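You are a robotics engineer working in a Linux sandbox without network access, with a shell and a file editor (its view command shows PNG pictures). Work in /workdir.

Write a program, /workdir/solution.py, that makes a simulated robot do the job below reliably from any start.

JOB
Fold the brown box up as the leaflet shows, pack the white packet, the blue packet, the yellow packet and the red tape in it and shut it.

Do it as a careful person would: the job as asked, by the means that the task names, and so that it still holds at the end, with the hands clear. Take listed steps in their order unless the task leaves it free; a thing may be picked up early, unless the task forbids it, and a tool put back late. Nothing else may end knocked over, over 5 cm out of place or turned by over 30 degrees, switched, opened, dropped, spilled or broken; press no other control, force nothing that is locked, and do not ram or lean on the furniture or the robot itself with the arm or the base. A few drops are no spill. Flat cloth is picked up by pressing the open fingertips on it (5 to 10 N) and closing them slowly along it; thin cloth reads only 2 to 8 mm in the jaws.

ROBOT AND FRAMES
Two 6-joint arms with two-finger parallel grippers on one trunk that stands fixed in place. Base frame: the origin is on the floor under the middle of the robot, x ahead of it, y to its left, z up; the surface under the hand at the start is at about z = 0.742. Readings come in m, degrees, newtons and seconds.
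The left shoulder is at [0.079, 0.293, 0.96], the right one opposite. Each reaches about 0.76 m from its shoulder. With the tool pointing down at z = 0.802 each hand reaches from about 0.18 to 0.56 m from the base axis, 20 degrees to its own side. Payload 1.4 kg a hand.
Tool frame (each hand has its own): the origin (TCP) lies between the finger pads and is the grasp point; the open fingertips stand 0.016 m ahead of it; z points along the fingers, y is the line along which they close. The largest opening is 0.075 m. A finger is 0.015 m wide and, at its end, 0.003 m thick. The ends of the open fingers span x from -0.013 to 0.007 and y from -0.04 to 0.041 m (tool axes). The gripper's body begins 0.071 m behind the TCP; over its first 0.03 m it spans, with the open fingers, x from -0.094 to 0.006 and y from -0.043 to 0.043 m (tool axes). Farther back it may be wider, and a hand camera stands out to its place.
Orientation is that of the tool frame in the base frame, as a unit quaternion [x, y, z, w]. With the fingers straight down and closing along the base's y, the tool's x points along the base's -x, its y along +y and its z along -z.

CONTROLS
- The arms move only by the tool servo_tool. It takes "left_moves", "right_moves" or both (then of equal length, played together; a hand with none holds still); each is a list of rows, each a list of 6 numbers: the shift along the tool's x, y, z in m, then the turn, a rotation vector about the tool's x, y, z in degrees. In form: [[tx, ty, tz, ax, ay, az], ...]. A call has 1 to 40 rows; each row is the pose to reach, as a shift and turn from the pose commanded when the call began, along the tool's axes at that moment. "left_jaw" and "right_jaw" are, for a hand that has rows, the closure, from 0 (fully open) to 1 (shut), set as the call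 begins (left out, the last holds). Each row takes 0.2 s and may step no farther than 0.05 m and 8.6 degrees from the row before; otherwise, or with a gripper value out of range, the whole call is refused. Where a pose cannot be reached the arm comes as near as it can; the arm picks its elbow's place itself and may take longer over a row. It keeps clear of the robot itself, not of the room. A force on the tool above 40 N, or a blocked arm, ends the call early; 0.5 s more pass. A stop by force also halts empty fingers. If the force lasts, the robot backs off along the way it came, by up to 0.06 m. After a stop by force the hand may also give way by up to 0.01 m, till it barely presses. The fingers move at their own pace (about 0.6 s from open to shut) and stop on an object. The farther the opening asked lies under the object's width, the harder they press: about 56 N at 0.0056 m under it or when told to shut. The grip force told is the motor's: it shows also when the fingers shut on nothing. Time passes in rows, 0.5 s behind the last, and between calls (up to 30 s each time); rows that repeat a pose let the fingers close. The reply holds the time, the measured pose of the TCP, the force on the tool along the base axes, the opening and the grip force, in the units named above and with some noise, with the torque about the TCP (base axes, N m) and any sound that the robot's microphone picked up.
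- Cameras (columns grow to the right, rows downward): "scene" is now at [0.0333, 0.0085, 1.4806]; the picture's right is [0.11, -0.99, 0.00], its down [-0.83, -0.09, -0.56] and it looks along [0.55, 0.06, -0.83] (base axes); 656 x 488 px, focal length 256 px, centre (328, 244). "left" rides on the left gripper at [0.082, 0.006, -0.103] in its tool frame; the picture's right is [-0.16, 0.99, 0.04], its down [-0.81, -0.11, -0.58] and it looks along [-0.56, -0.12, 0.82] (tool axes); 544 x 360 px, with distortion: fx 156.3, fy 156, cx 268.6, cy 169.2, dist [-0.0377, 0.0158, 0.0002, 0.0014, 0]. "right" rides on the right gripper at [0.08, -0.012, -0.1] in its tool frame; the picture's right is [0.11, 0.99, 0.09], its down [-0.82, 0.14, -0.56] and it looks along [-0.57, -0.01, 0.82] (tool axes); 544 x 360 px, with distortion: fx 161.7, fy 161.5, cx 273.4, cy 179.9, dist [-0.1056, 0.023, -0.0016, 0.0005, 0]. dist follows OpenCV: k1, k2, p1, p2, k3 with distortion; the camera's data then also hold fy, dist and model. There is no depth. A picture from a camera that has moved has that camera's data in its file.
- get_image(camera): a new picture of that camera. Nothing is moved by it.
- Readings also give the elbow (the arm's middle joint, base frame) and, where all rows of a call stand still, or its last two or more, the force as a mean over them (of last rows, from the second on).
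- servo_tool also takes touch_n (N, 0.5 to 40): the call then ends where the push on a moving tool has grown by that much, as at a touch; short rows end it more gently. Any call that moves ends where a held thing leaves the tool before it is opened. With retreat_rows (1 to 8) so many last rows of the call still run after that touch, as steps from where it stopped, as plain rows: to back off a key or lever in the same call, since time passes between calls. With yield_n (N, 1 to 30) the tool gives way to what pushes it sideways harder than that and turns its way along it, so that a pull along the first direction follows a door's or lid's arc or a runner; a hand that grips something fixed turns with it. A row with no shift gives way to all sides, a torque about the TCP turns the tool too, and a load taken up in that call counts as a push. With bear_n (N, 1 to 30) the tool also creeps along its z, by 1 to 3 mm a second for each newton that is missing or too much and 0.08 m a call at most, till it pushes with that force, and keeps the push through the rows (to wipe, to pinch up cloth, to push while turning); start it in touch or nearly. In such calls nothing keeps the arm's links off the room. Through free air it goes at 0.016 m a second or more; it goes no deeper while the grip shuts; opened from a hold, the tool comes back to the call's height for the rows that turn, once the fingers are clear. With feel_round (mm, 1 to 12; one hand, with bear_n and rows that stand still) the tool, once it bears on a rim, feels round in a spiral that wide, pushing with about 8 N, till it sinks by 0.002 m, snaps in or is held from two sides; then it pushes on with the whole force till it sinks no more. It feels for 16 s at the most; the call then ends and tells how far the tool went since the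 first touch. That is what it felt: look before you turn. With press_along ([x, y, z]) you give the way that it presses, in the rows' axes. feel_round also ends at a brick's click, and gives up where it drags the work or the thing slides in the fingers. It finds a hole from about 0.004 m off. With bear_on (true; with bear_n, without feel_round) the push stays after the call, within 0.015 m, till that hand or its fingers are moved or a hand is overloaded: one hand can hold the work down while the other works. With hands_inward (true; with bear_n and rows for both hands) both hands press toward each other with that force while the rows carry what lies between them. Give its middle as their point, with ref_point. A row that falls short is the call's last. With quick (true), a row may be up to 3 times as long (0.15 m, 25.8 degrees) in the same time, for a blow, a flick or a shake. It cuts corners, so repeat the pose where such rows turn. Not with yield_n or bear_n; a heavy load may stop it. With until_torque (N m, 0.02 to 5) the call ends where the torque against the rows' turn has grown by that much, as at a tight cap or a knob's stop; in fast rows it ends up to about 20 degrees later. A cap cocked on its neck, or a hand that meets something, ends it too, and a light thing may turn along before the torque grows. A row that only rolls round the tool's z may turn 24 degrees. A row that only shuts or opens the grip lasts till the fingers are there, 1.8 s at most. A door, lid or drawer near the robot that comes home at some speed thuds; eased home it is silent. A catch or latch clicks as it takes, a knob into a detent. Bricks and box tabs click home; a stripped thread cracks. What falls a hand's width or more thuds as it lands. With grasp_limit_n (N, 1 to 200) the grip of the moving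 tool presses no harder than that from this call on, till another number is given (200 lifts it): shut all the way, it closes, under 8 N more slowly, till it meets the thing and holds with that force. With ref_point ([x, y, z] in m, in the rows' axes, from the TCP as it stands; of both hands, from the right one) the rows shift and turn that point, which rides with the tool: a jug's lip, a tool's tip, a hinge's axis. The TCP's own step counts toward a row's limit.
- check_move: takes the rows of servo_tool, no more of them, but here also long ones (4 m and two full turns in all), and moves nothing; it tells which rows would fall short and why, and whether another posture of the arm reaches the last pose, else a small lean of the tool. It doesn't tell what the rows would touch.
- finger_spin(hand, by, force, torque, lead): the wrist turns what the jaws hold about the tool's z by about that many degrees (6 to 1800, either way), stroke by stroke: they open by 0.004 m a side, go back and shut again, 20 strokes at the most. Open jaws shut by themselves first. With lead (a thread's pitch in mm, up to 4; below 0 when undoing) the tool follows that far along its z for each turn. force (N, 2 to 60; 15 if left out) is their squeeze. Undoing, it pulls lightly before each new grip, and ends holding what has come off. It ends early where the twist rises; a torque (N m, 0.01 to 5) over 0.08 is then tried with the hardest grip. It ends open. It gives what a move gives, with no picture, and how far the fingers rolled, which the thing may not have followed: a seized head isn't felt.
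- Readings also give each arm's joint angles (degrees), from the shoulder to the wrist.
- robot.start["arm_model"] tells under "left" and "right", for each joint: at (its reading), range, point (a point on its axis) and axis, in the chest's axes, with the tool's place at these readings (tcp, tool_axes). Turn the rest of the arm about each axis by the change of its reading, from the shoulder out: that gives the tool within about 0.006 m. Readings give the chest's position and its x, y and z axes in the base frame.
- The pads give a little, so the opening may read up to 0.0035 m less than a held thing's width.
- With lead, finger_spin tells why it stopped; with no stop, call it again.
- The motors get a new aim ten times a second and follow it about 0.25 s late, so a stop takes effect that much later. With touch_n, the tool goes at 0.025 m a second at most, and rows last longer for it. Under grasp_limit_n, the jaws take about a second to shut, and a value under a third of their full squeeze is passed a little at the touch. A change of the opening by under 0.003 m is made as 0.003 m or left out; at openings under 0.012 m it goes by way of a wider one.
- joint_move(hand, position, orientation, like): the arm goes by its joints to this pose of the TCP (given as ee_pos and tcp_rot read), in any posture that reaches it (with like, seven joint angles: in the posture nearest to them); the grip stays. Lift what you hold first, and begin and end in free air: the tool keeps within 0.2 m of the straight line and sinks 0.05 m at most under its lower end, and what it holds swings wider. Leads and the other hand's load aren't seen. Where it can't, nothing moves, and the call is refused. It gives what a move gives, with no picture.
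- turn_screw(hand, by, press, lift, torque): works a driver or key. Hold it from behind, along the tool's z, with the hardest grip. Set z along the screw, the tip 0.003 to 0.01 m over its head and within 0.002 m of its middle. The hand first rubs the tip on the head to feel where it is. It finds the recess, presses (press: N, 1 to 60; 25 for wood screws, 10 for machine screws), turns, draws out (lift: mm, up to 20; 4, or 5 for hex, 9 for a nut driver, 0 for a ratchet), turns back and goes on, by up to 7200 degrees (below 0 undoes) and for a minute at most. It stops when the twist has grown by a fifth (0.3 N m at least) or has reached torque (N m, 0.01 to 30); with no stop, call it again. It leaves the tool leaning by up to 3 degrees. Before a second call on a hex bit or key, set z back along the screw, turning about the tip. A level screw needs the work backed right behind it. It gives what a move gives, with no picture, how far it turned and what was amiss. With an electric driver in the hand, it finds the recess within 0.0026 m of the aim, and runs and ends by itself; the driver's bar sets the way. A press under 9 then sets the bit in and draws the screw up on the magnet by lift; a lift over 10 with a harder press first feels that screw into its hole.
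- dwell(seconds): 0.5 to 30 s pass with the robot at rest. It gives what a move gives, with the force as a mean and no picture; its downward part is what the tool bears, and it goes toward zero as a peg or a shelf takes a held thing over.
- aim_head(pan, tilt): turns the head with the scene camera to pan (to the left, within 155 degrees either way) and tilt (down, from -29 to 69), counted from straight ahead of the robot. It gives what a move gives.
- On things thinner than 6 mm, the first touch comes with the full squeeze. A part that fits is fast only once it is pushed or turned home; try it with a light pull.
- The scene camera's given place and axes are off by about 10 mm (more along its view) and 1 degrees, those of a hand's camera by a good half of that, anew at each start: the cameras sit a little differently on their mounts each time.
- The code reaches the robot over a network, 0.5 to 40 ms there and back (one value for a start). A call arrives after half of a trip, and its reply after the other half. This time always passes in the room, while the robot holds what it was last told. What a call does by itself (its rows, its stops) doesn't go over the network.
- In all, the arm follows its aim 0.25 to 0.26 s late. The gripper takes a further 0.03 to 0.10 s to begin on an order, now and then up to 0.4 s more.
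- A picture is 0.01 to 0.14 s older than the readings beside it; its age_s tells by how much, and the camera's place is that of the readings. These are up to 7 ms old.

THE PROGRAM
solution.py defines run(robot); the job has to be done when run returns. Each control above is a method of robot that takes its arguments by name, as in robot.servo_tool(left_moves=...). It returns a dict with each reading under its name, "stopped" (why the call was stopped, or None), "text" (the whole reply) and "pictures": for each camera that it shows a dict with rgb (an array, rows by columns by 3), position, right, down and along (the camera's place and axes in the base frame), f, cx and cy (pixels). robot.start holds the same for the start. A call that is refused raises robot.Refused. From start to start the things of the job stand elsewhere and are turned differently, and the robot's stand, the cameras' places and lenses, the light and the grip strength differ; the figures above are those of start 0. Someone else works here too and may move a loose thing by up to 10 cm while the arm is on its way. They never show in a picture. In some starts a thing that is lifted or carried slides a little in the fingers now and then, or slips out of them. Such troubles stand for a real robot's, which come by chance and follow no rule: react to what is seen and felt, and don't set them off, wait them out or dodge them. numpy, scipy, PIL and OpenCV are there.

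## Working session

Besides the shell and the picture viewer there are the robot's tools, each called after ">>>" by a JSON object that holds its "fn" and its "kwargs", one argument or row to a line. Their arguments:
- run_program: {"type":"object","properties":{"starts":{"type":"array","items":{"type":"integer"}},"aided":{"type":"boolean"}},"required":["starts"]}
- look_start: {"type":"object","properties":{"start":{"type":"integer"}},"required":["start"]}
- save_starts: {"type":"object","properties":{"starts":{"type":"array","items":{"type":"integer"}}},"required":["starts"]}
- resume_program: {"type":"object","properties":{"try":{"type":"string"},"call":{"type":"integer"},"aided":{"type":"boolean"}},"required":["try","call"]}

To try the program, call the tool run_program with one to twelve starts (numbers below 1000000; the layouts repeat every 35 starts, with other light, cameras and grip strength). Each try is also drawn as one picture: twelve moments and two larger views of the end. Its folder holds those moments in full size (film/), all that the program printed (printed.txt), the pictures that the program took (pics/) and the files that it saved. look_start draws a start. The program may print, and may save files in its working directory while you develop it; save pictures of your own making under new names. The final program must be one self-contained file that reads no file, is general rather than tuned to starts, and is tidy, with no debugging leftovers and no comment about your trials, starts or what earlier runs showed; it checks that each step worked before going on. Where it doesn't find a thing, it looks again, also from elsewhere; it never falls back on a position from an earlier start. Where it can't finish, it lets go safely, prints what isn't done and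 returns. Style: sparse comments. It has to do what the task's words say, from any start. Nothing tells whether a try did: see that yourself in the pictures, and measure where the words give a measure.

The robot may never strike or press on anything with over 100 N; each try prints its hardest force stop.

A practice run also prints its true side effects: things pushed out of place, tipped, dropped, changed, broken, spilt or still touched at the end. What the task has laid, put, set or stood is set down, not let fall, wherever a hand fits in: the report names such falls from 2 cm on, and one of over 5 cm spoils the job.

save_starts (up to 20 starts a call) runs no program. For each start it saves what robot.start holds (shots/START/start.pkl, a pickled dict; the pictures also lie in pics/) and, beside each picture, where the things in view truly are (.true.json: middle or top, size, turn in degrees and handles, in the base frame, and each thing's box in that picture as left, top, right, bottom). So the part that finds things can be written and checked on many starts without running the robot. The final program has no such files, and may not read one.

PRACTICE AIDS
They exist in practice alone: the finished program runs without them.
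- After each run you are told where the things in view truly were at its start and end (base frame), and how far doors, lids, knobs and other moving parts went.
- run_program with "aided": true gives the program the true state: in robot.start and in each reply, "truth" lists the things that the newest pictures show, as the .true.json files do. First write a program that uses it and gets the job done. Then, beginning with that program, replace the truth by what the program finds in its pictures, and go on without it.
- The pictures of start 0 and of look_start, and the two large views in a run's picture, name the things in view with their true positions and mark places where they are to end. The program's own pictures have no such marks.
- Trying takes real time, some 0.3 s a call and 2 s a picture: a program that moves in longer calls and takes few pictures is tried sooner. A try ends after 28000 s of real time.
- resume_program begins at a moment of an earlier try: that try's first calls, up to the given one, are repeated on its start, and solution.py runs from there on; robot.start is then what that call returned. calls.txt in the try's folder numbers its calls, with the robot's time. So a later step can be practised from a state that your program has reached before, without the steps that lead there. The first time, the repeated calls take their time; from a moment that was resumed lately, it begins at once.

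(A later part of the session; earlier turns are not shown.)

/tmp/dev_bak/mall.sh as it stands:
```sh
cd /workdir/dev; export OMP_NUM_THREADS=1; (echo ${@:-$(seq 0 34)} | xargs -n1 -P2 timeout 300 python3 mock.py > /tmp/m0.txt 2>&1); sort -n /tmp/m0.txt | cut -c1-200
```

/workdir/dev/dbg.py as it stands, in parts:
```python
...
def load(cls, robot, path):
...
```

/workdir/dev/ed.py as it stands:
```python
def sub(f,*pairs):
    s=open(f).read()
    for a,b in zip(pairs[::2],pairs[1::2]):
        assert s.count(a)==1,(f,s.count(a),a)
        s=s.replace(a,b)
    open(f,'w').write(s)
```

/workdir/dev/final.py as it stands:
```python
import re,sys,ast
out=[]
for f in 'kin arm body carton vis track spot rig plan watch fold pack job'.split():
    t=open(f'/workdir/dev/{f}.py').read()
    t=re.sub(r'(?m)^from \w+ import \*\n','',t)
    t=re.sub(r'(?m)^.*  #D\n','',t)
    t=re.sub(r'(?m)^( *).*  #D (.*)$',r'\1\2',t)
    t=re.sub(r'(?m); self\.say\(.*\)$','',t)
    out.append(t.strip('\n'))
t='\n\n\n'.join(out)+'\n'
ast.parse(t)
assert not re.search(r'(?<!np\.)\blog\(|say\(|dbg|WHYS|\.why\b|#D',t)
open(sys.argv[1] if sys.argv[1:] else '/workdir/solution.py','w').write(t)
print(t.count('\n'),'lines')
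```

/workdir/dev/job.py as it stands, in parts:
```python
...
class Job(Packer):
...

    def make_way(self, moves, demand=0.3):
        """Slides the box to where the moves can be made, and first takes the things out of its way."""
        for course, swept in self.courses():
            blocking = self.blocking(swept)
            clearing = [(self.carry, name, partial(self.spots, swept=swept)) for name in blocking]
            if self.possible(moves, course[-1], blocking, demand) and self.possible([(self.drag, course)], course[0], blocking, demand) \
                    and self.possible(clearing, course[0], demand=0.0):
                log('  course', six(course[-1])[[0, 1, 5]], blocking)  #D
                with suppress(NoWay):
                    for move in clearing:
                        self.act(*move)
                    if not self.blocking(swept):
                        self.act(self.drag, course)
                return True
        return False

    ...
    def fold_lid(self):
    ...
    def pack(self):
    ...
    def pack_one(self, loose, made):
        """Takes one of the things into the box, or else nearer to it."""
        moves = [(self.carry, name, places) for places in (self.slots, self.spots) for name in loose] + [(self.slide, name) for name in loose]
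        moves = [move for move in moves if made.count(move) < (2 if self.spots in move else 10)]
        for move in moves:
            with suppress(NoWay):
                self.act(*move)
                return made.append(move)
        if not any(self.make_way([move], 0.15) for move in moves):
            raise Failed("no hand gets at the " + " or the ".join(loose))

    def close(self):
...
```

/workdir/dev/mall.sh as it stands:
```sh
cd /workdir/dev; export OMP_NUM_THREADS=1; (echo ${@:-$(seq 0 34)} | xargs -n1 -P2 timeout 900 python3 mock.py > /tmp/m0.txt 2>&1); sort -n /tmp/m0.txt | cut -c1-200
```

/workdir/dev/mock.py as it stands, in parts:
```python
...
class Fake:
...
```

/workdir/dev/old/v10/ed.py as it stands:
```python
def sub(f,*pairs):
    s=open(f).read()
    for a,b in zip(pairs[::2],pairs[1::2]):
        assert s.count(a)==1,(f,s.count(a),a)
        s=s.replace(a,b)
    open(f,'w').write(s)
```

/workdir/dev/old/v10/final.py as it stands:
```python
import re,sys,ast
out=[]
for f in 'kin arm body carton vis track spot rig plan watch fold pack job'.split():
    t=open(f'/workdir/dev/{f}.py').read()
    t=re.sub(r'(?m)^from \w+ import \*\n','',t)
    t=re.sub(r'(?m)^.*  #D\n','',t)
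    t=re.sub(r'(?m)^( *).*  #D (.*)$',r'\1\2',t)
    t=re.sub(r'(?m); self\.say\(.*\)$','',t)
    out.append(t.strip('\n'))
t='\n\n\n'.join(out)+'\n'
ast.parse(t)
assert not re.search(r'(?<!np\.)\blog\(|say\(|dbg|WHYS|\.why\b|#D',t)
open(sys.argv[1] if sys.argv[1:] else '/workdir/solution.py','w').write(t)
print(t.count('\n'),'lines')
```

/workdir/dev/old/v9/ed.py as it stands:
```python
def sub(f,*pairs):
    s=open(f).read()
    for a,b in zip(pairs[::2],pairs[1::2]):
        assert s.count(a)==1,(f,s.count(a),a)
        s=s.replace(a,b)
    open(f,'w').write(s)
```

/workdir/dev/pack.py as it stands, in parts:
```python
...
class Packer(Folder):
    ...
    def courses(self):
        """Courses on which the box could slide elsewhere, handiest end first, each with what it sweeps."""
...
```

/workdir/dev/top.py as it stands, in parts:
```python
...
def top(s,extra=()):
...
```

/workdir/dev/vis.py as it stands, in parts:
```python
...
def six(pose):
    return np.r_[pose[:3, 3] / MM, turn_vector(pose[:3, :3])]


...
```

```bash
cat /tmp/m0.txt | tail -3; ps aux | grep mock.py | head -3; tail -8 /tmp/mock/103/log.txt | cut -c1-220; cd /workdir/dev; cat pack.py
```

```text
138 53s drags 4 carries 6 slides 3 lacks 0 ok
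156 90s drags 5 carries 8 slides 0 lacks 2 ok
173 52s drags 2 carries 7 slides 3 lacks 0 ok
agent    25862  0.0  0.0   7696  3232 ?        S    08:49   0:00 timeout 900 python3 mock.py 103
agent    25955  0.0  0.0   4320  2644 ?        S    09:03   0:00 grep mock.py
37 fetch
38 carry yellow packet slots r()1.0 r(180,24,24)0.2
39 raise_back r(-30,180,30,-26)1.0 r(-40,0,180,40)1.0 l(15,-45,-35)0.4
40 carry white packet slots l()1.0 l(0,0,0)0.0
41 carry red tape spots l()0.6 l(120,44,44)0.6
42 carry red tape spots l()0.6 l(120,44,44)0.6
43 slide blue packet l(62,-90,0)0.1
44 slide blue packet l(62,-90,0)0.0
from fold import *

# ---------------------------------------------------------------- moving things

HANDY = np.array([0.42, -0.02])  # where both arms get at the box best


class Packer(Folder):
    def free(self, thing):
        """The room around a thing on the table."""
        others = np.vstack([self.clutter({thing.name}), self.box.cloud(), self.leaflet])
        return min(cdist(thing.cloud[::3, :2], others[:, :2]).min(), self.on_table(thing.cloud))

    def slots(self, thing):
        """Places for a thing in the free quarters of the box, with their costs."""
        others, places = self.clutter({thing.name}), []
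        for corner, spin in product(corners(*INSIDE.T, [0])[:, :2], range(0, 360, 30 if thing.round else 90)):
            half = np.sign(corner) * np.roll(thing.size[:2], spin // 90) / 2
            inner, outer = INSIDE.mean(0) + half + 3 * np.sign(corner), corner - half
            for shares in product((0.6, 0), repeat=2):
                pose = self.box.pose @ frame(np.r_[inner + shares * (outer - inner), CARD / 2] * MM, turn(spin * UP))
                if cdist(thing.moved(pose @ invert(thing.pose)).cloud, others).min() > 0.005:
                    places.append((-0.3 * sum(shares), pose))
        return places

    def spots(self, thing, swept=()):
        """Free places for a thing on the table, some within either arm's reach, with their costs."""
        def reach(arm, pose):
            return np.linalg.norm((pose[:3, 3] - arm.points[0])[:2])

        packers = self.arms if swept else [min(self.arms, key=lambda arm: reach(arm, self.box.pose) - 0.06 * (arm is self.left))]
        disc, places = Thing(thing.name, np.eye(4), (72, 72, 20)), []
        for place in corners(np.arange(0.05, 0.5, 0.025), np.arange(0.36, -0.37, -0.025), [0]):
            pose = self.table @ frame(place)
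            clear = pose[0, 3] > 0.21 and all(cdist([pose[:2, 3]], points[:, :2]).min() > 0.055 for points in swept)
            if clear and self.free(disc.moved(pose)) > 0.01:
                places.append((10 * max(min(reach(arm, pose) for arm in packers), 0.42, 0.74 - pose[0, 3]) - 5 * place[1], pose))
        places.sort(key=lambda entry: entry[0])
        chosen = {k for arm in self.arms for k in [k for k, (_, pose) in enumerate(places) if reach(arm, pose) < 0.66][:16]}
        return [(places[k][0], places[k][1] @ frame(axes=turn(spin * UP))) for k in chosen for spin in range(0, 360, 30)]

    def carries(self, thing, places):
        """Ways to take a thing by two of its sides and set it down at one of the places."""
        def take(grip):
            stance = grip.at(thing.pose[:3, 3] + 0.004 * UP, opening=min(grip.width + grip.play, 0.075))
            stance = stance.shifted(grip.axes[:, 2] * [1, 1, 0] * grip.ahead)
            return [stance.shifted(0.045 * UP), stance, stance.but(opening=grip.width).shifted(lift)]

        def put(way):
            end = grip.path[1].but(pose=way.motion @ grip.path[1].pose, opening=grip.width + 0.007)
            aside, (length, angle) = np.cross(UP, (end.pose - grip.path[1].pose)[:3, 3]) * way.bow, gap(end.pose, grip.path[1].pose)
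            over = [grip.path[2].but(pose=frame(aside * sind(180 * share)) @ blend(grip.path[2].pose, end.shifted(lift).pose, share))
                    for share in np.linspace(0, 1, 3 + int(max(length / 0.035, angle / 25)))]
            return [*over, end.shifted(lift / 2), end]

        def passes(pose, bow):
            """Whether the thing itself keeps clear of what stands higher than it is carried."""
            shares, line = np.linspace(0, 1, 20)[:, None], (pose - thing.pose)[:3, 3]
            rooms = tall.query(thing.pose[:3, 3] + lift + shares * line + np.sin(np.pi * shares) * np.cross(UP, line) * bow)[0]
            return rooms.min() >= min(rooms[0] - 0.002, rooms[-1] - 0.002, 0.045)

        standing = np.vstack([self.leaflet, self.box.cloud()])
        tall = KDTree(standing[standing[:, 2] > self.box.pose[2, 3] + 0.064])
        lift, grips = (self.box.pose[2, 3] + 0.068 - thing.pose[2, 3]) * UP, []
        for arm, spin, lean, play in product(self.arms, range(0, 360, 30 if thing.round else 90), (0, 14, 24, 34, 44), (0.024, 0.011)):
            width = thing.size[1 - spin // 90 % 2] * MM
            grips.append(Poke(arm=arm, axes=thing.pose[:3, :3] @ turn(spin * UP) @ turn(-lean * EY) @ DOWN, width=width, play=play, lean=lean,
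                              dbg=(spin, lean),  #D
                              ahead=0.005 if lean < 40 else -0.012, cost=lean / 60 + 10 * width - 50 * play))
        cheap = min((cost for cost, _ in places), default=0) + 0.5
        ends = [(cost + 2 * abs(bow), pose, bow) for cost, pose in places for bow in (0, -0.15, 0.15, -0.3, 0.3)
                if (not bow or abs(bow) * gap(pose, thing.pose)[0] > 0.07) and passes(pose, bow)]
        for tier in ([end for end in ends if end[0] < cheap], [end for end in ends if end[0] >= cheap]):
            tried = []
            for grip in self.ranked(grips, take, {thing.name, "floor"}):
                tried.append((grip.arm, grip.lean))
                if tried.count(tried[-1]) <= 4:
                    ways = [Poke(arm=grip.arm, grip=grip, motion=pose @ invert(thing.pose), cost=cost, bow=bow) for cost, pose, bow in tier]
                    ways = (way for way in self.random.permutation(ways) if way.arm.solve(way.motion @ grip.path[1].pose)[1] > 1)
                    yield from self.ranked(list(islice(ways, 80)), put, {thing.name, "floor"})

    def carry(self, name, places):
        """Takes a thing to one of the places that a function gives for it."""
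        way = first(self.carries(self.things[name], places(self.things[name])), "the " + name)
        yield way, way.grip

        def holding():
            return abs(arm.opening - way.grip.width) < 0.006

        def set_down(stance):
            self.move({arm: stance.shifted(-0.002 * UP).pose}, speed=0.05, wait=1); self.say('set', arm)
            self.go(arm, stance, grasp_limit_n=200, wait=2)
            self.go(arm, stance.shifted(0.066 * UP), speed=0.06)

        arm, before = way.arm, self.things[name].pose
        self.park(self.other(arm))
        self.travel(arm, way.grip.path[0])
        if name not in self.watch(still=True) and not self.setbacks:
            raise Setback(f"the {name} is not seen under the hand")
        if np.any(np.greater(gap(before, self.things[name].pose), (0.008, 10))):
            return
        motion = self.things[name].pose @ invert(before)
        above, start, raised = (stance.but(pose=motion @ stance.pose) for stance in way.grip.path)
        self.go(arm, above, start.shifted(0.024 * UP))
        self.settle(arm, arm.goal)
        self.go(arm, start.but(pose=frame(-0.024 * UP) @ arm.goal), speed=0.04, wait=1); self.say('down', arm)
        if arm.pose[2, 3] > start.pose[2, 3] + 0.008:
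            raise Setback(f"the fingers came down on the {name}")
        self.go(arm, start, jaws={arm: 0}, grasp_limit_n=10, wait=6); self.say('grip', arm)
        self.unsettled.add(name)
        for leg in ([raised], way.path[1:-2], way.path[-2:-1]):
            if not holding() or self.move({arm: [stance.pose for stance in leg]}, speed=0.06, wait=1)["stopped"]:
                if holding():
                    self.move({arm: [frame((raised.pose - arm.pose)[2, 3] * UP) @ arm.pose, raised.pose]}, speed=0.06)
                if holding():
                    set_down(start)
                raise Setback(f"the {name} is not carried off")
            self.say('leg', arm)  #D
        set_down(way.path[-1])
        self.unsettled.remove(name)
        self.things[name] = self.things[name].moved(way.motion @ invert(motion))
        self.watch()

    def slide(self, name):
        """Draws a thing that is too far off to be gripped nearer, with a fingertip on its top or hooked behind it."""
        def path(way):
            stance = way.at(way.place, 0 if thing.round else 4)
            end = stance.but(pose=frame(way.shift) @ stance.pose, push=stance.push[:3] - 0.5 * stance.push[2] * unit(way.shift))
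            return [stance.shifted(0.03 * UP), stance, end, end.shifted(0.03 * UP)]

        thing, ways = self.things[name], []
        arms = [arm for arm in self.arms if np.linalg.norm(arm.points[0] - thing.pose[:3, 3]) > 0.45]
        for arm, swerve, length, hook in product(arms, (0, -25, 25, -50, 50), (0.09, 0.05), [0] if thing.round else (0, 12, 24)):
            shift = turn(swerve * UP) @ unit((arm.points[0] - thing.pose[:3, 3]) * [1, 1, 0]) * length
            if min(self.free(thing.moved(frame(shift * share))) for share in (0.25, 0.5, 0.75, 1)) > min(self.free(thing) - 0.002, 0.008):
                behind = hook + 0.5 / np.max(np.abs(unit(shift) @ thing.pose[:3, :3]) / thing.size) if hook else -4
                place = thing.pose[:3, 3] + ((thing.size[2] - 8 * thing.round) * UP - behind * unit(shift)) * MM
                for way in self.pokes(place, (35, 45, 55, 62, 68), (0, -90, 90), arms=[arm]):
                    way.shift, way.cost = shift, (way.cost + 7 / hook if hook else 4 * way.cost) + abs(swerve) / 60 - 10 * length
                    ways.append(way)
        way = first(self.ranked(ways, path, {name}), "the " + name)
        yield way

        self.park(self.other(way.arm))
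        self.land(way.arm, *way.path[:2]); self.say('on', way.arm)
        self.go(way.arm, way.path[2], speed=0.03); self.say('slid', way.arm)
        self.leave(way.arm, way.path[3])
        self.things[name] = thing.moved(frame(way.shift))
        if name in self.watch() and gap(thing.pose, self.things[name].pose)[0] < 0.02:
            raise Setback(f"the {name} doesn't follow the finger")

    def awkwardness(self, pose):
        return np.linalg.norm(pose[:2, 3] - HANDY) + 0.002 * gap(pose, frame(axes=turn(180 * UP)))[1]

    def blocking(self, swept):
        """The things that the box would come too near to on its way."""
        middles = np.array([thing.pose[:2, 3] for thing in self.things.values()]).reshape(-1, 2)
        now, least = (cdist(middles, points[:, :2]).min(1) for points in (swept[0], np.vstack(swept)))
        return [name for name, near in zip(self.things, least < np.minimum(now - 0.003, 0.05)) if near and not self.packed(self.things[name])]

    def courses(self):
        """Courses on which the box could slide elsewhere, handiest end first, each with what it sweeps."""
        start, found = self.box.pose, []
        shape = apply(invert(start), self.box.cloud()[::3])
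        front = apply(invert(self.table), self.leaflet)[:, 0].min()
        for x, y, yaw in product(np.arange(0.1, 0.25, 0.02), np.arange(-0.04, 0.29, 0.03), range(-24, 33, 8)):
            end = self.table @ frame([x, y, CARD / 2 * MM], turn((180 + yaw) * UP))
            local = apply(invert(self.table) @ end, shape)
            if local[:, 0].max() > front - 0.012 or local[:, 1].max() > TABLE[2, 1] * MM or np.all(np.less(gap(start, end), (0.012, 5))):
                continue
            course = [blend(start, end, share) for share in np.linspace(0, 1, 4)]
            swept = [apply(pose, shape) for pose in course]
            found.append((self.awkwardness(end) + gap(start, end)[0] / 4 + 0.08 * len(self.blocking(swept)), course, swept))
        return [entry[1:] for entry in sorted(found, key=lambda entry: entry[0])]

    def drag(self, course):
        """Slides the box by one of its raised sides."""
        def path(way):
            grip = way.around(self.box.bent({way.name: way.tilt}), way.name, 30)
            moved = [grip.but(pose=pose @ invert(course[0]) @ grip.pose, box=Carton(pose, grip.box.angles)) for pose in course]
            start, end = grip.but(opening=0.04), moved[-1].but(opening=0.04)
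            return [start.backed(0.05), start, *moved, end, end.backed(0.05)]

        ways = [Straddle(**vars(way), name=name) for name in SIDES if self.box.angles[name] > 45
                for way in self.straddles(name, (0, -40, 40), (0, -15, 15, -30, 30), np.minimum(self.box.angles[name] + np.array([15, 5]), 90))]
        way = first(self.ranked(ways, path, SIDES), "the box's sides")
        yield way

        self.park(self.other(way.arm))
        self.travel(way.arm, way.path[0])
        self.go(way.arm, way.path[1])
        self.go(way.arm, way.path[2], wait=3); self.say('pinched', way.arm)
        self.go(way.arm, *way.path[3:-2], speed=0.05); self.say('dragged', way.arm)
        self.place(Carton(course[-1], self.box.angles))
        self.go(way.arm, way.path[-2], wait=2)
        self.go(way.arm, way.path[-1])
        self.watch()
```

```bash
pkill -f mock.py; cd /workdir/dev; cat top.py | head -40; cat dbg.py; ls /tmp/mock/103 | tail -5
```

```text
from mock import *
def top(s,extra=()):
    im=np.full((640,860,3),255,np.uint8); P=lambda p:(int(380-p[1]*700),int(600-p[0]*700))
    cv2.polylines(im,[np.array([P(p) for p in apply(s.table,np.c_[TABLE,np.zeros(4)]*MM)])],True,(0,0,0))
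    cv2.rectangle(im,P((-.05,.405)),P((.125,-.405)),(90,90,90))
    for p in s.leaflet: cv2.circle(im,P(p),1,(0,160,0))
    for p in s.box.cloud(): cv2.circle(im,P(p),1,(40,120,180))
    for c in extra:
        for p in c: cv2.circle(im,P(p),1,(255,0,255))
    for n,t in s.things.items():
        for p in t.cloud: cv2.circle(im,P(p),1,dict(w=(150,150,150),b=(255,0,0),y=(0,200,230),r=(0,0,255))[n[0]])
    for a in s.arms: cv2.circle(im,P(a.points[0]),5,(0,0,0)); cv2.circle(im,P(a.points[0]),int(.56*700),(200,200,200))
    return im
from job import *
import pickle, os, re, time
np.set_printoptions(precision=1, suppress=True, linewidth=220)
SHORT={'right side':'Rs','left side':'Ls','right front ear':'RFe','left front ear':'LFe','right back ear':'RBe','left back ear':'LBe','front wall':'fw','wall top':'top','inner wall':'in','back wall':'bw','lid':'lid','right wing':'Rw','left wing':'Lw','flap':'flap'}
def pname(t): return t['name'][10:].replace('lid ','')
class Spy:
    fine=False
    def __init__(self, robot, calls=0):
        self.r, self.calls, self.start, self.Refused, self.truth = robot, calls, robot.start, robot.Refused, robot.start.get('truth')
        self.known={t['name']:t for t in self.truth or []}; self.age={}
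    def __getattr__(self, name):
        def call(**k):
            self.calls += 1
            reply = getattr(self.r, name)(**k)
            if k.get('camera')=='scene' and os.getcwd().split('start')[-1] in open('/workdir/dev/blind.txt').read().split(): reply['pictures']['scene']['rgb']=np.clip(np.asarray(reply['pictures']['scene']['rgb'])*5.,0,255)
            self.truth = reply.get('truth'); self.reply={k:v for k,v in reply.items() if k!='pictures'}; self.time=reply.get('time_s',0)
            self.known.update({t['name']:t for t in self.truth or []}); self.age.update({t['name']:self.calls for t in self.truth or []})
            extra = [l[:150] for l in reply['text'].split('\n') if not re.match(r'(left|right)(_| joints)|time_s|chest|head|taken|stops so far|stopped in', l)]
            if extra or reply['stopped']: log('  #', self.calls, name, (reply['stopped'] or '')[:120], extra)
            return reply
        return call
    def moved(self,*a): pass
    def state(self):
        out = []
        for t in self.truth or []:
            if t['name'] == 'brown box': out.insert(0, "box%.0f,%.0f/%.0f"%(*np.array(t['centre'][:2])*1000,t['yaw'])+('/T%.0f'%t['tilt'] if t['tilt']>1 else ''))
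            elif pname(t) in SHORT and 'now' in t: out.append(f"{SHORT[pname(t)]}={t['now']:.{int(Spy.fine and pname(t) in STANDING)}f}")
            elif t['name'] in SIZES: out.append(t['name'][0].upper()+"=%.0f,%.0f,%.0f/%.0f"%(*np.array(t['centre'])*1000,t['yaw'])+('/T%.0f'%t['tilt'] if t.get('tilt',0)>2 else ''))
        return ' '.join(out[:1] + sorted(o for o in out[1:]))
def state_of(rig):
    d={k: v for k, v in rig.__dict__.items() if k not in ('arms','left','right','robot','views')}
    d['lenses']={k:pack_view(v,0) for k,v in rig.lenses.items()}; d.pop('fault',0); d['box']=(rig.box.pose,rig.box.angles); d['things']={n:(t.pose,t.size) for n,t in rig.things.items()}
    return rig.robot.calls,d,[dict(a.__dict__) for a in rig.arms],rig.robot.known
def save(rig, name=None):
    if rig.box is None: return
    os.makedirs('st',exist_ok=True); pickle.dump(state_of(rig), open(f'st/{name or rig.robot.calls}.pkl', 'wb'))
def load(cls, robot, path):
    f='/workdir/runs/' + path.replace('/','/st/') + '.pkl'
    if os.path.exists(f): calls, d, arms, known = pickle.load(open(f, 'rb'))
    else: r=pickle.load(open(f.replace('/st/','/rec/'),'rb')); calls, d, arms, known = r['state']; d['box']=r.get('fit',d['box'])
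    rig = cls.__new__(cls); rig.head_sees=True; rig.__dict__.update(d); rig.arms = []
    if robot: rig.robot = Spy(robot, calls); rig.robot.known={**known,**rig.robot.known}
    for a in arms:
        arm = Arm.__new__(Arm); arm.__dict__.update(a); rig.arms.append(arm)
    rig.left, rig.right = rig.arms
    rig.lenses={k:unpack_view(v) for k,v in d.get('lenses',{}).items()}; rig.box=Carton(*rig.box); rig.things={n:Thing(n,*v) for n,v in rig.things.items()}
    return rig
LAST=set()
def tell(rig, what, *arms):
    global LAST
    B = invert(rig.box.pose); f=lambda v:','.join(f'{x:.0f}' for x in v)
    now=[w for w in rig.robot.state().replace('=-0','=0').split()]
    new=[w for w in now if w not in LAST and not (w.endswith('=0') and not any(l.startswith(w[:-1]) for l in LAST))]
    LAST={l for l in LAST if '=' in l and not any(l.split('=')[0]==w.split('=')[0] for w in now)}|set(now)
    log(f'  {rig.robot.calls} {what}:', *[f"{a.name[0]} {f(apply(B, a.pose[:3,3])*1000)} e{f(B[:3,:3]@(a.pose-a.goal)[:3,3]*1000)} F{f(B[:3,:3]@a.force)}"+(f" o{a.opening*1000:.1f}" if a.opening>.0005 else '') for a in arms], '|', *new)
def true_box(rig):
    angles=dict(rig.box.angles); pose=rig.box.pose
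    for t in rig.robot.known.values():
        if pname(t) in angles and 'now' in t: angles[pname(t)]=t['now']
        if t['name']=='brown box': pose=rig.off@frame([*t['centre'][:2],pose[2,3]],turn(UP*t['yaw']))
    return Carton(pose,angles)
def true_thing(rig,name,like=None):
    t=rig.robot.known[name]; P=rig.off@frame([*t['centre'][:2],rig.table[2,3]],turn(UP*t['yaw']))
    if like is not None:
        P=min((P@frame(axes=turn(UP*a)) for a in (range(360) if 'tape' in name else (0,180))),key=lambda p:gap(p,like)[1]); P[2,3]=like[2,3]
    return Thing(name,P)
def describe(w):
    return w.arm.name[0]+str(tuple(round(float(x)) for x in (*getattr(w,'dbg',()),*(getattr(w,k) for k in ('along','flip','lean','tilt') if hasattr(w,k))))).replace(' ','')+'%.1f'%w.ease
class Dev(Job):
    quiet=(); snaps=()
    def snap(self,*cams):
        os.makedirs('my',exist_ok=True)
        for c in cams or ('scene','left','right'):
            im=np.asarray(self.robot.get_image(camera=c)['pictures'][c]['rgb'])[...,::-1]; cv2.imwrite(f'my/{self.robot.calls%1000:03d}_{c}.png',im)
    def say(self,w,way):
        if w in self.snaps: self.snap(*self.snaps[w].split())
        if w in self.quiet: return
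        if isinstance(way,Arm): return tell(self,w,way)
        a=way.arm; f=apply(invert(true_box(self).pose@invert(self.box.pose)@way.hinge if self.robot.truth else way.hinge)@a.pose,[[0,a.opening/2,0],[0,-a.opening/2,0]])[:,1:]*1000
        tell(self,w+" "+','.join('%.0f'%x for x in f[np.argsort(f[:,0])].ravel()),a)
    def planned(self,move,args,ways):
        WHYS.clear()
        if self.robot.calls: save(self)
        log(f'{self.robot.calls} {move.__name__}',*[a if isinstance(a,(str,int,float)) else getattr(a,'__name__','') for a in args],*map(describe,ways if isinstance(ways,tuple) else [ways]),*([six(args[0][-1])[[0,1,5]]] if move.__name__=='drag' else []))
    def ended(self,e):
        import traceback
        log('END',self.robot.calls,repr(e),WHYS,[(f.name,f.lineno) for f in traceback.extract_tb(e.__traceback__)][-5:]); self.fault=e
    def watched(self,fit,evidence,expected,names,fixed,unsure):
        r=self.robot; b=fit.box; out=f'  {r.calls} see{len(evidence)} {fit.agreed:.2f}'
        shift=six(invert(expected.pose)@b.pose)[[0,1,5]]
        if np.abs(shift).max()>6: out+=' moved%.0f,%.0f/%.0f'%tuple(shift)
        T=None
        if r.truth:
            if not hasattr(self,'off'): t=r.known['brown box']; self.off=b.pose@invert(frame([*t['centre'][:2],b.pose[2,3]],turn(UP*t['yaw'])))
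            T=true_box(self); e=six(invert(T.pose)@b.pose)[[0,1,5]]; fresh={pname(t) for t in r.truth}|{pname({'name':k}) for k,c in r.age.items() if c>r.calls-3}
            if np.abs(e*[1,1,2]).max()>4: out+=' POSE!%.0f,%.0f/%.0f'%tuple(e)
        for n in NAMES[1:]:
            bad=T and n in fresh and abs(T.angles[n]-b.angles[n])>8 and n not in fixed
            if n in fit.leads or bad: out+=f' {SHORT[n]}={b.angles[n]:.0f}'+(f'/{T.angles[n]:.0f}' if T and n in fresh else '')+'!'*bool(bad)+(f'?{fit.doubt(n):.0f}' if n in unsure else '')
        log(out); self.record('box',evidence,dict(angles=expected.angles,names=names,fixed=fixed,fit=(b.pose,b.angles)))
    def record(self,kind,evidence,more):
        os.makedirs('rec',exist_ok=True)
        pickle.dump(dict(kind=kind,views=[pack_view(e.view) for e in evidence],state=state_of(self),age=dict(self.robot.age),**more),open(f'rec/{self.robot.calls}.pkl','wb'))
    def spotted(self,name,find,seen):
        r=self.robot; e=np.zeros(3)
        if r.truth and hasattr(self,'off') and name in self.things and r.age.get(name,0)>r.calls-3: e=six(invert(true_thing(self,name,self.things[name].pose).pose)@self.things[name].pose)[[0,1,5]]
        if np.abs(e).max()>7 or find.shown>.5 and find.fit<.6: log(f'  {r.calls} spot {name[0]} {seen} fit {find.fit:.2f} shown {find.shown:.1f} col {find.colour:.2f}',e)
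    def census(self):
        if self.robot.truth and not hasattr(self,'off'): t=self.robot.known['brown box']; self.off=self.box.pose@invert(frame([*t['centre'][:2],self.box.pose[2,3]],turn(UP*t['yaw'])))
        c=self.robot.calls; missing=Job.census(self)
        if missing or self.robot.calls>c+4: log('  census',self.robot.calls-c,missing)
        return missing
    def sightings(self,evidence):
        if evidence and not os.path.exists(f'rec/{self.robot.calls}.pkl'): self.record('thing',evidence,{})
        return Job.sightings(self,evidence)
def pack_view(v,k=1): return dict(rgb=cv2.imencode('.png',(k*v.rgb).astype(np.uint8))[1],focal=v.focal,centre=v.centre,dist=v.dist,given=v.given,pose=v.pose,arm=getattr(v.arm,'name',v.arm),angles=v.angles,hidden=np.packbits(v.hidden))
def unpack_view(d):
    v=View.__new__(View); v.__dict__.update(d); v.rgb=(v.rgb if v.rgb.ndim==3 else cv2.imdecode(v.rgb,1)).astype(np.float32); v.hidden=np.unpackbits(v.hidden).reshape(v.rgb.shape[:2]); return v
log.txt
st
```

```bash
cd /workdir/dev; export OMP_NUM_THREADS=1; ls -la ../runs/m | head -3; cat > t17.py <<'E'
from top import *
ims=[]
for k in (37,41,43,44):
    s=load(Mock,None,f'm/103/{k}'); ims.append(top(s)[80:640,100:760]); print(k,{n[0]:six(t.pose)[[0,1,5]].round() for n,t in s.things.items()})
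cv2.imwrite('../view/a.png',np.vstack([np.hstack(ims[:2]),np.hstack(ims[2:])]))
E
rm -f ../view/a.png; python3 t17.py
```

```text
total 20
drwxr-xr-x   3 agent agent  4096 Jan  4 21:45 .
drwxr-xr-x 299 agent agent 12288 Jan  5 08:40 ..Traceback (most recent call last):
  File "/workdir/dev/t17.py", line 4, in <module>
    s=load(Mock,None,f'm/103/{k}'); ims.append(top(s)[80:640,100:760]); print(k,{n[0]:six(t.pose)[[0,1,5]].round() for n,t in s.things.items()})
  File "/workdir/dev/dbg.py", line 40, in load
    else: r=pickle.load(open(f.replace('/st/','/rec/'),'rb')); calls, d, arms, known = r['state']; d['box']=r.get('fit',d['box'])
                        ~~~~^^^^^^^^^^^^^^^^^^^^^^^^^^^^^^^^
FileNotFoundError: [Errno 2] No such file or directory: '/workdir/runs/m/rec/103/rec/37.pkl'
```

```bash
cd /workdir/dev; export OMP_NUM_THREADS=1; ls -la ../runs/m/ | head; rm -rf ../runs/m/st; cp -r /tmp/mock/103/st ../runs/m/st; sed -i 's#m/103/#m/#' t17.py; python3 t17.py
```

```text
total 20
drwxr-xr-x   3 agent agent  4096 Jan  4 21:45 .
drwxr-xr-x 299 agent agent 12288 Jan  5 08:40 ..
drwxr-xr-x   2 agent agent  4096 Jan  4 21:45 st
37 {'w': array([514., 235.,  26.]), 'b': array([702., -72., -92.]), 'y': array([ 585.,  -54., -140.]), 'r': array([ 649.,   65., -131.])}
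41 {'w': array([442., 137., -17.]), 'b': array([702., -72., -92.]), 'y': array([ 416.,   63., -107.]), 'r': array([ 649.,   65., -131.])}
43 {'w': array([442., 137., -17.]), 'b': array([702., -72., -92.]), 'y': array([ 416.,   63., -107.]), 'r': array([ 649.,   65., -131.])}
44 {'w': array([442., 137., -17.]), 'b': array([693., -22., -92.]), 'y': array([ 416.,   63., -107.]), 'r': array([ 649.,   65., -131.])}
```

View /workdir/view/a.png

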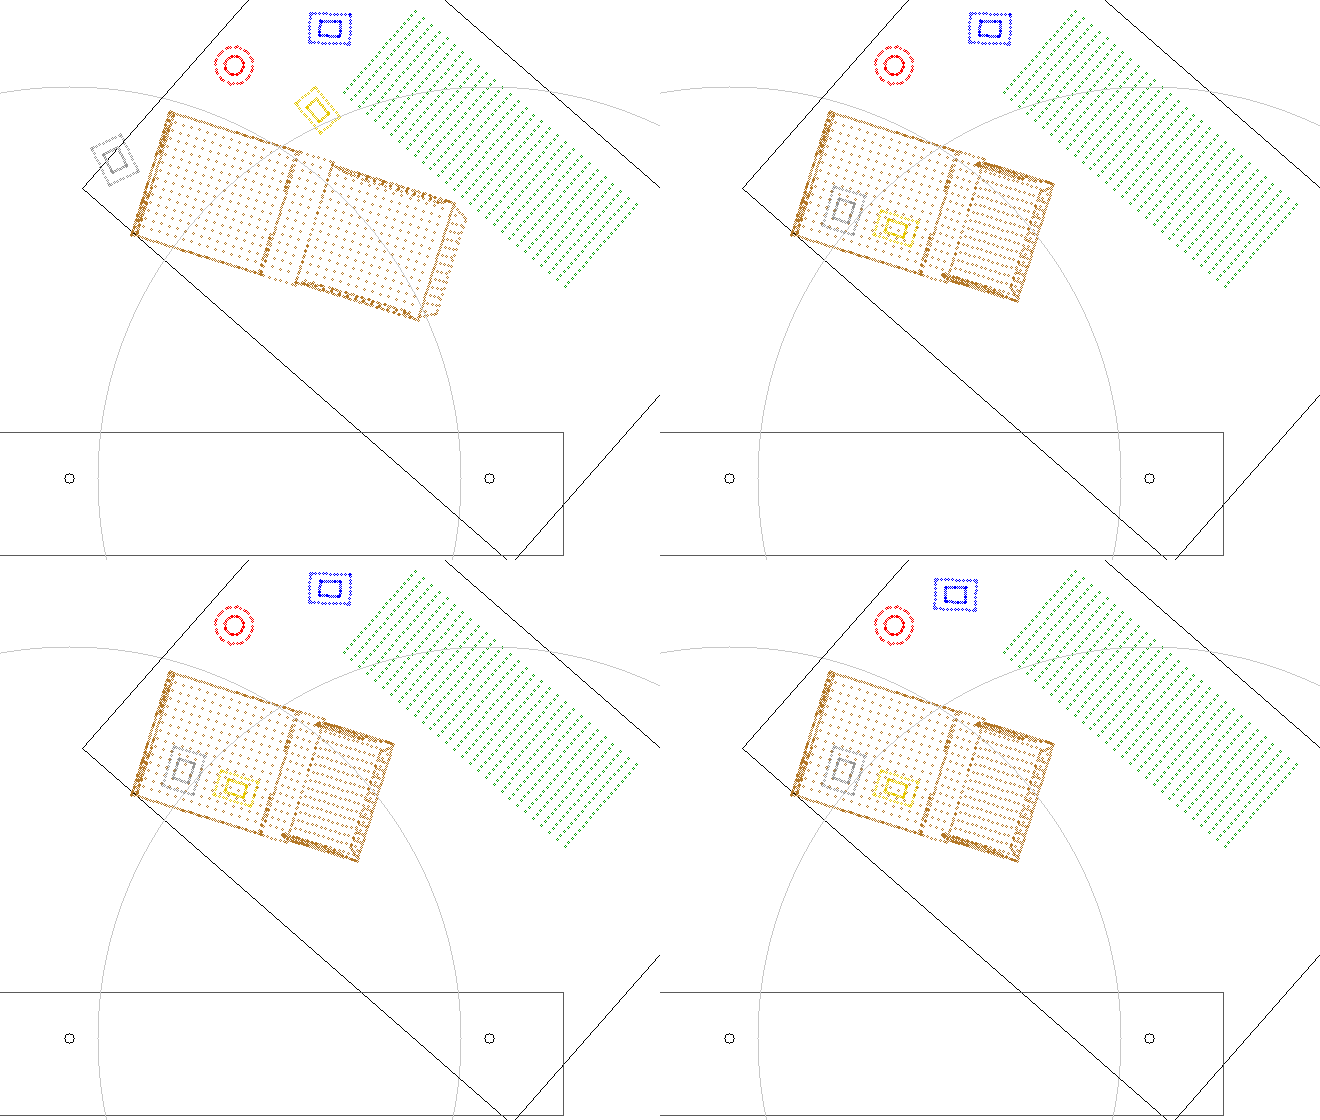

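```bash
cd /workdir/dev; export OMP_NUM_THREADS=1; cat > t17.py <<'E'
from top import *
import sys
os.makedirs('/tmp/mock/x'+sys.argv[1],exist_ok=True); os.chdir('/tmp/mock/x'+sys.argv[1]); open('log.txt','w')
s=load(Mock,None,'m/43'); s.robot=Fake(None); s.stop=None
print(len(s.courses()))
name='red tape' if sys.argv[1]=='r' else 'blue packet'
t=time.time(); print(s.make_way([(s.slide,name)],0.15),time.time()-t,flush=True)
t=time.time()
try: s.pack(); s.close()
except Exception as e: print(e)
print(time.time()-t); print(open('log.txt').read())
E
(timeout 500 python3 t17.py r > /tmp/r.txt 2>&1 &  timeout 500 python3 t17.py b > /tmp/b.txt 2>&1; wait); cat /tmp/r.txt /tmp/b.txt
```

```text
494
True 0.6883039474487305
8.247780323028564
  course [417.9 -24.4 162.8] []
1 drag  l(0,180,-15,90)1.0 [417.9 -24.4 162.8]
2 carry red tape spots l()0.6 l(120,44,44)0.6
3 carry red tape slots l()0.5 l(0,0,0)1.0
4 slide blue packet l(62,90,0)0.3
5 slide blue packet l(62,90,0)0.9
6 carry blue packet slots r()0.1 r(90,34,34)0.0
7 shut r(-36,8,180,0)0.5 l(35,0,180,0)0.9 l(25,10,180,0)1.0

494
False 282.057249546051
```

```bash
cd /workdir/dev; export OMP_NUM_THREADS=1; python3 - <<'E'
from ed import sub
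sub('job.py','def make_way(self, moves, demand=0.3):','def make_way(self, moves, demand=0.3, most=None):',
'''        for course, swept in self.courses():
            blocking = self.blocking(swept)''','''        for course, swept in self.courses()[:most]:
            blocking = self.blocking(swept)''',
'if not any(self.make_way([move], 0.15) for move in moves):','if not any(self.make_way([move], 0.15, most) for most in (20, None) for move in moves):')
E
grep -n "fetch" ../runs/119_start611/log.txt ../runs/119_start646/log.txt ../runs/119_start681/log.txt ../runs/120_start628/log.txt | cut -c1-120
timeout 500 bash mall.sh 103 191
```

```text
../runs/119_start611/log.txt:200:703 fetch
../runs/119_start646/log.txt:227:805 fetch
../runs/119_start681/log.txt:212:721 fetch
../runs/120_start628/log.txt:179:618 fetch
103 100s drags 3 carries 7 slides 3 lacks 0 ok
191 117s drags 4 carries 9 slides 0 lacks 3 ok
```

```bash
cd /workdir/dev; export OMP_NUM_THREADS=1; cat > t17.py <<'E'
from top import *
import sys
n=sys.argv[1]; d='/tmp/mock/x'+n.replace('/','_')
os.makedirs(d,exist_ok=True); os.chdir(d); open('log.txt','w')
s=load(Mock,None,n); s.robot=Fake(None); s.stop=None; s.width=0
t=time.time()
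try: s.fold_lid(); s.pack(); s.close()
except Exception as e: print('FAIL',repr(e))
print(n,time.time()-t); print(open('log.txt').read())
E
(timeout 500 python3 t17.py 119_start611/703 > /tmp/r.txt 2>&1 &  timeout 500 python3 t17.py 119_start646/805 > /tmp/b.txt 2>&1; wait); cat /tmp/r.txt /tmp/b.txt
```

```text
119_start611/703 41.322072982788086
1 drag  l(0,0,0,90)1.0 [416.8   3.  157. ]
  no way no hand gets at the flap {'reach': 90, 'leaflet': 14, 'plate': 16}
  course [454.5  49.6 157. ] ['white packet']
2 carry white packet  l()0.2 l(90,34,34)1.0
3 drag  l(0,0,0,90)1.0 [454.5  49.6 157. ]
  travel lacks 2.4 13 2 left [4.3 3.9]
4 fetch
5 carry red tape slots r()0.5 r(30,0,0)0.8
6 carry yellow packet slots r()0.7 r(180,14,14)0.7
7 raise_back r(-30,180,15,-26)0.4 r(-34,0,180,0)0.5 l(30,0,-20)0.3
8 carry white packet slots l()0.0 l(90,34,34)0.2
9 slide blue packet l(55,90,0)0.1
10 slide blue packet l(45,0,0)0.6
11 carry blue packet slots l()0.5 l(180,34,34)0.2
12 shut r(-36,0,180,0)0.9 l(35,15,180,0)0.9 l(25,10,180,0)1.0

119_start646/805 47.265400409698486
1 drag  l(0,0,0,90)1.0 [414.2   0.6 157.3]
  no way no hand gets at the flap {'reach': 90, 'leaflet': 14, 'plate': 16}
  course [451.7  47.4 157.3] ['white packet']
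2 carry white packet  l()0.3 l(90,34,34)1.0
3 drag  l(0,0,0,90)1.0 [451.7  47.4 157.3]
  travel lacks 2.4 10 2 left [4.3 3.9]
4 fetch
5 carry red tape slots r()1.0 r(0,0,0)1.0
6 carry yellow packet slots r()1.0 r(0,14,14)0.8
7 raise_back r(-30,180,15,-26)0.4 r(-34,0,180,0)0.4 l(30,0,-20)0.4
8 slide white packet r(35,-90,0)0.3
  travel lacks 0.5 20 4 right [6.8 2.6]
9 slide blue packet l(55,90,0)0.6
10 slide blue packet l(45,0,0)1.0
11 carry blue packet slots l()0.6 l(180,34,34)0.6
  course [395.4 -22.8 165.3] []
12 drag  l(0,180,-15,90)1.0 [395.4 -22.8 165.3]
13 carry white packet slots r()0.7 r(180,24,24)0.4
14 shut r(-36,8,180,0)0.5 l(35,0,180,0)1.0 l(25,0,180,0)1.0
```

```bash
cd /workdir/dev; nohup bash mall.sh $(seq 210 244) > /tmp/all.txt 2>&1 &
sleep 575; cat /tmp/m0.txt | wc -l
```

```text
35
```

```bash
cd /workdir/dev; grep -vc " ok" /tmp/all.txt; grep -v " ok" /tmp/all.txt; sort -k2 -n -r /tmp/all.txt | head -5; python3 final.py; python3 lint.py; wc ../solution.py; diff old/final_121.py ../solution.py
```

```text
0
226 147s drags 6 carries 10 slides 0 lacks 2 ok
227 63s drags 5 carries 6 slides 2 lacks 2 ok
239 41s drags 5 carries 6 slides 1 lacks 0 ok
243 35s drags 3 carries 5 slides 4 lacks 0 ok
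238 24s drags 5 carries 5 slides 0 lacks 0 ok
2426 lines
undefined ['trouble']
long []
  2426  15506 131404 ../solution.py
1274c1274
<     def go(self, arm, *stances, **options):
---
>     def go(self, arm, *stances, tries=4, **options):
1278c1278
<         for _ in range(4):
---
>         for _ in range(tries):
1306c1306
<             self.go(arm, stance.but(push=push * most / max(np.linalg.norm(push), most)), speed=0.04)
---
>             self.go(arm, stance.but(push=push * most / max(np.linalg.norm(push), most)), speed=0.04, tries=1)
1750c1750,1751
<             return way.at(crease + turn(angle * UP)[:2, :2] @ [height, 18], angle - 90, 30).but(box=box)
---
>             aside = max(18, 9 + 60 * sind(box.angles["front wall"] + box.crease("inner wall")[2] - angle))
>             return way.at(crease + turn(angle * UP)[:2, :2] @ [height, aside], angle - 90, aside + 12).but(box=box)
1799a1801,1802
>             if stance.opening < 0.07:
>                 self.go(arm, Stance(arm.goal, stance.opening, arm.push), wait=1, tries=1)
1863c1866
<                 box = self.box.bent({"back wall": bend, "lid": 0, "flap": self.box.angles["flap"] + 4})
---
>                 box = self.box.bent({"back wall": bend, "lid": 0, "flap": self.box.angles["flap"] + 4 + way.tilt * bend / 60})
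1866c1869
<             start, end = way.around(self.box, "flap", 18, 24), grip(way.tilt)
---
>             start, end = way.around(self.box, "flap", 18, 24), grip(60)
1868c1871
<                     *(grip(bend, 4) for bend in np.linspace(self.box.angles["back wall"], way.tilt, 7)[1:]),
---
>                     *(grip(bend, 4) for bend in np.linspace(self.box.angles["back wall"], 60, 7)[1:]),
1879c1882
<         pulls = self.straddles("flap", (0, 30, -30), (0, -15, 15, -30, 30), (60, 50, 42), [self.right])
---
>         pulls = self.straddles("flap", (0, 30, -30), (0, -15, 15, -30, 30), (0, -10, -18, -26), [self.right])
2265c2268
<     def make_way(self, moves, demand=0.3):
---
>     def make_way(self, moves, demand=0.3, most=None):
2267c2270
<         for course, swept in self.courses():
---
>         for course, swept in self.courses()[:most]:
2304c2307
<         for tries in range(14):
---
>         for tries in range(24):
2389c2392
<         if not any(self.make_way([move], 0.15) for move in moves):
---
>         if not any(self.make_way([move], 0.15, most) for most in (20, None) for move in moves):
```

```bash
cd /workdir/dev; mkdir -p old/v11 && cp *.py old/v11/ && cp ../solution.py old/final_131.py; df -h /workdir | tail -1
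```

```text
/dev/vda        252G   17G   65G  21% /
```

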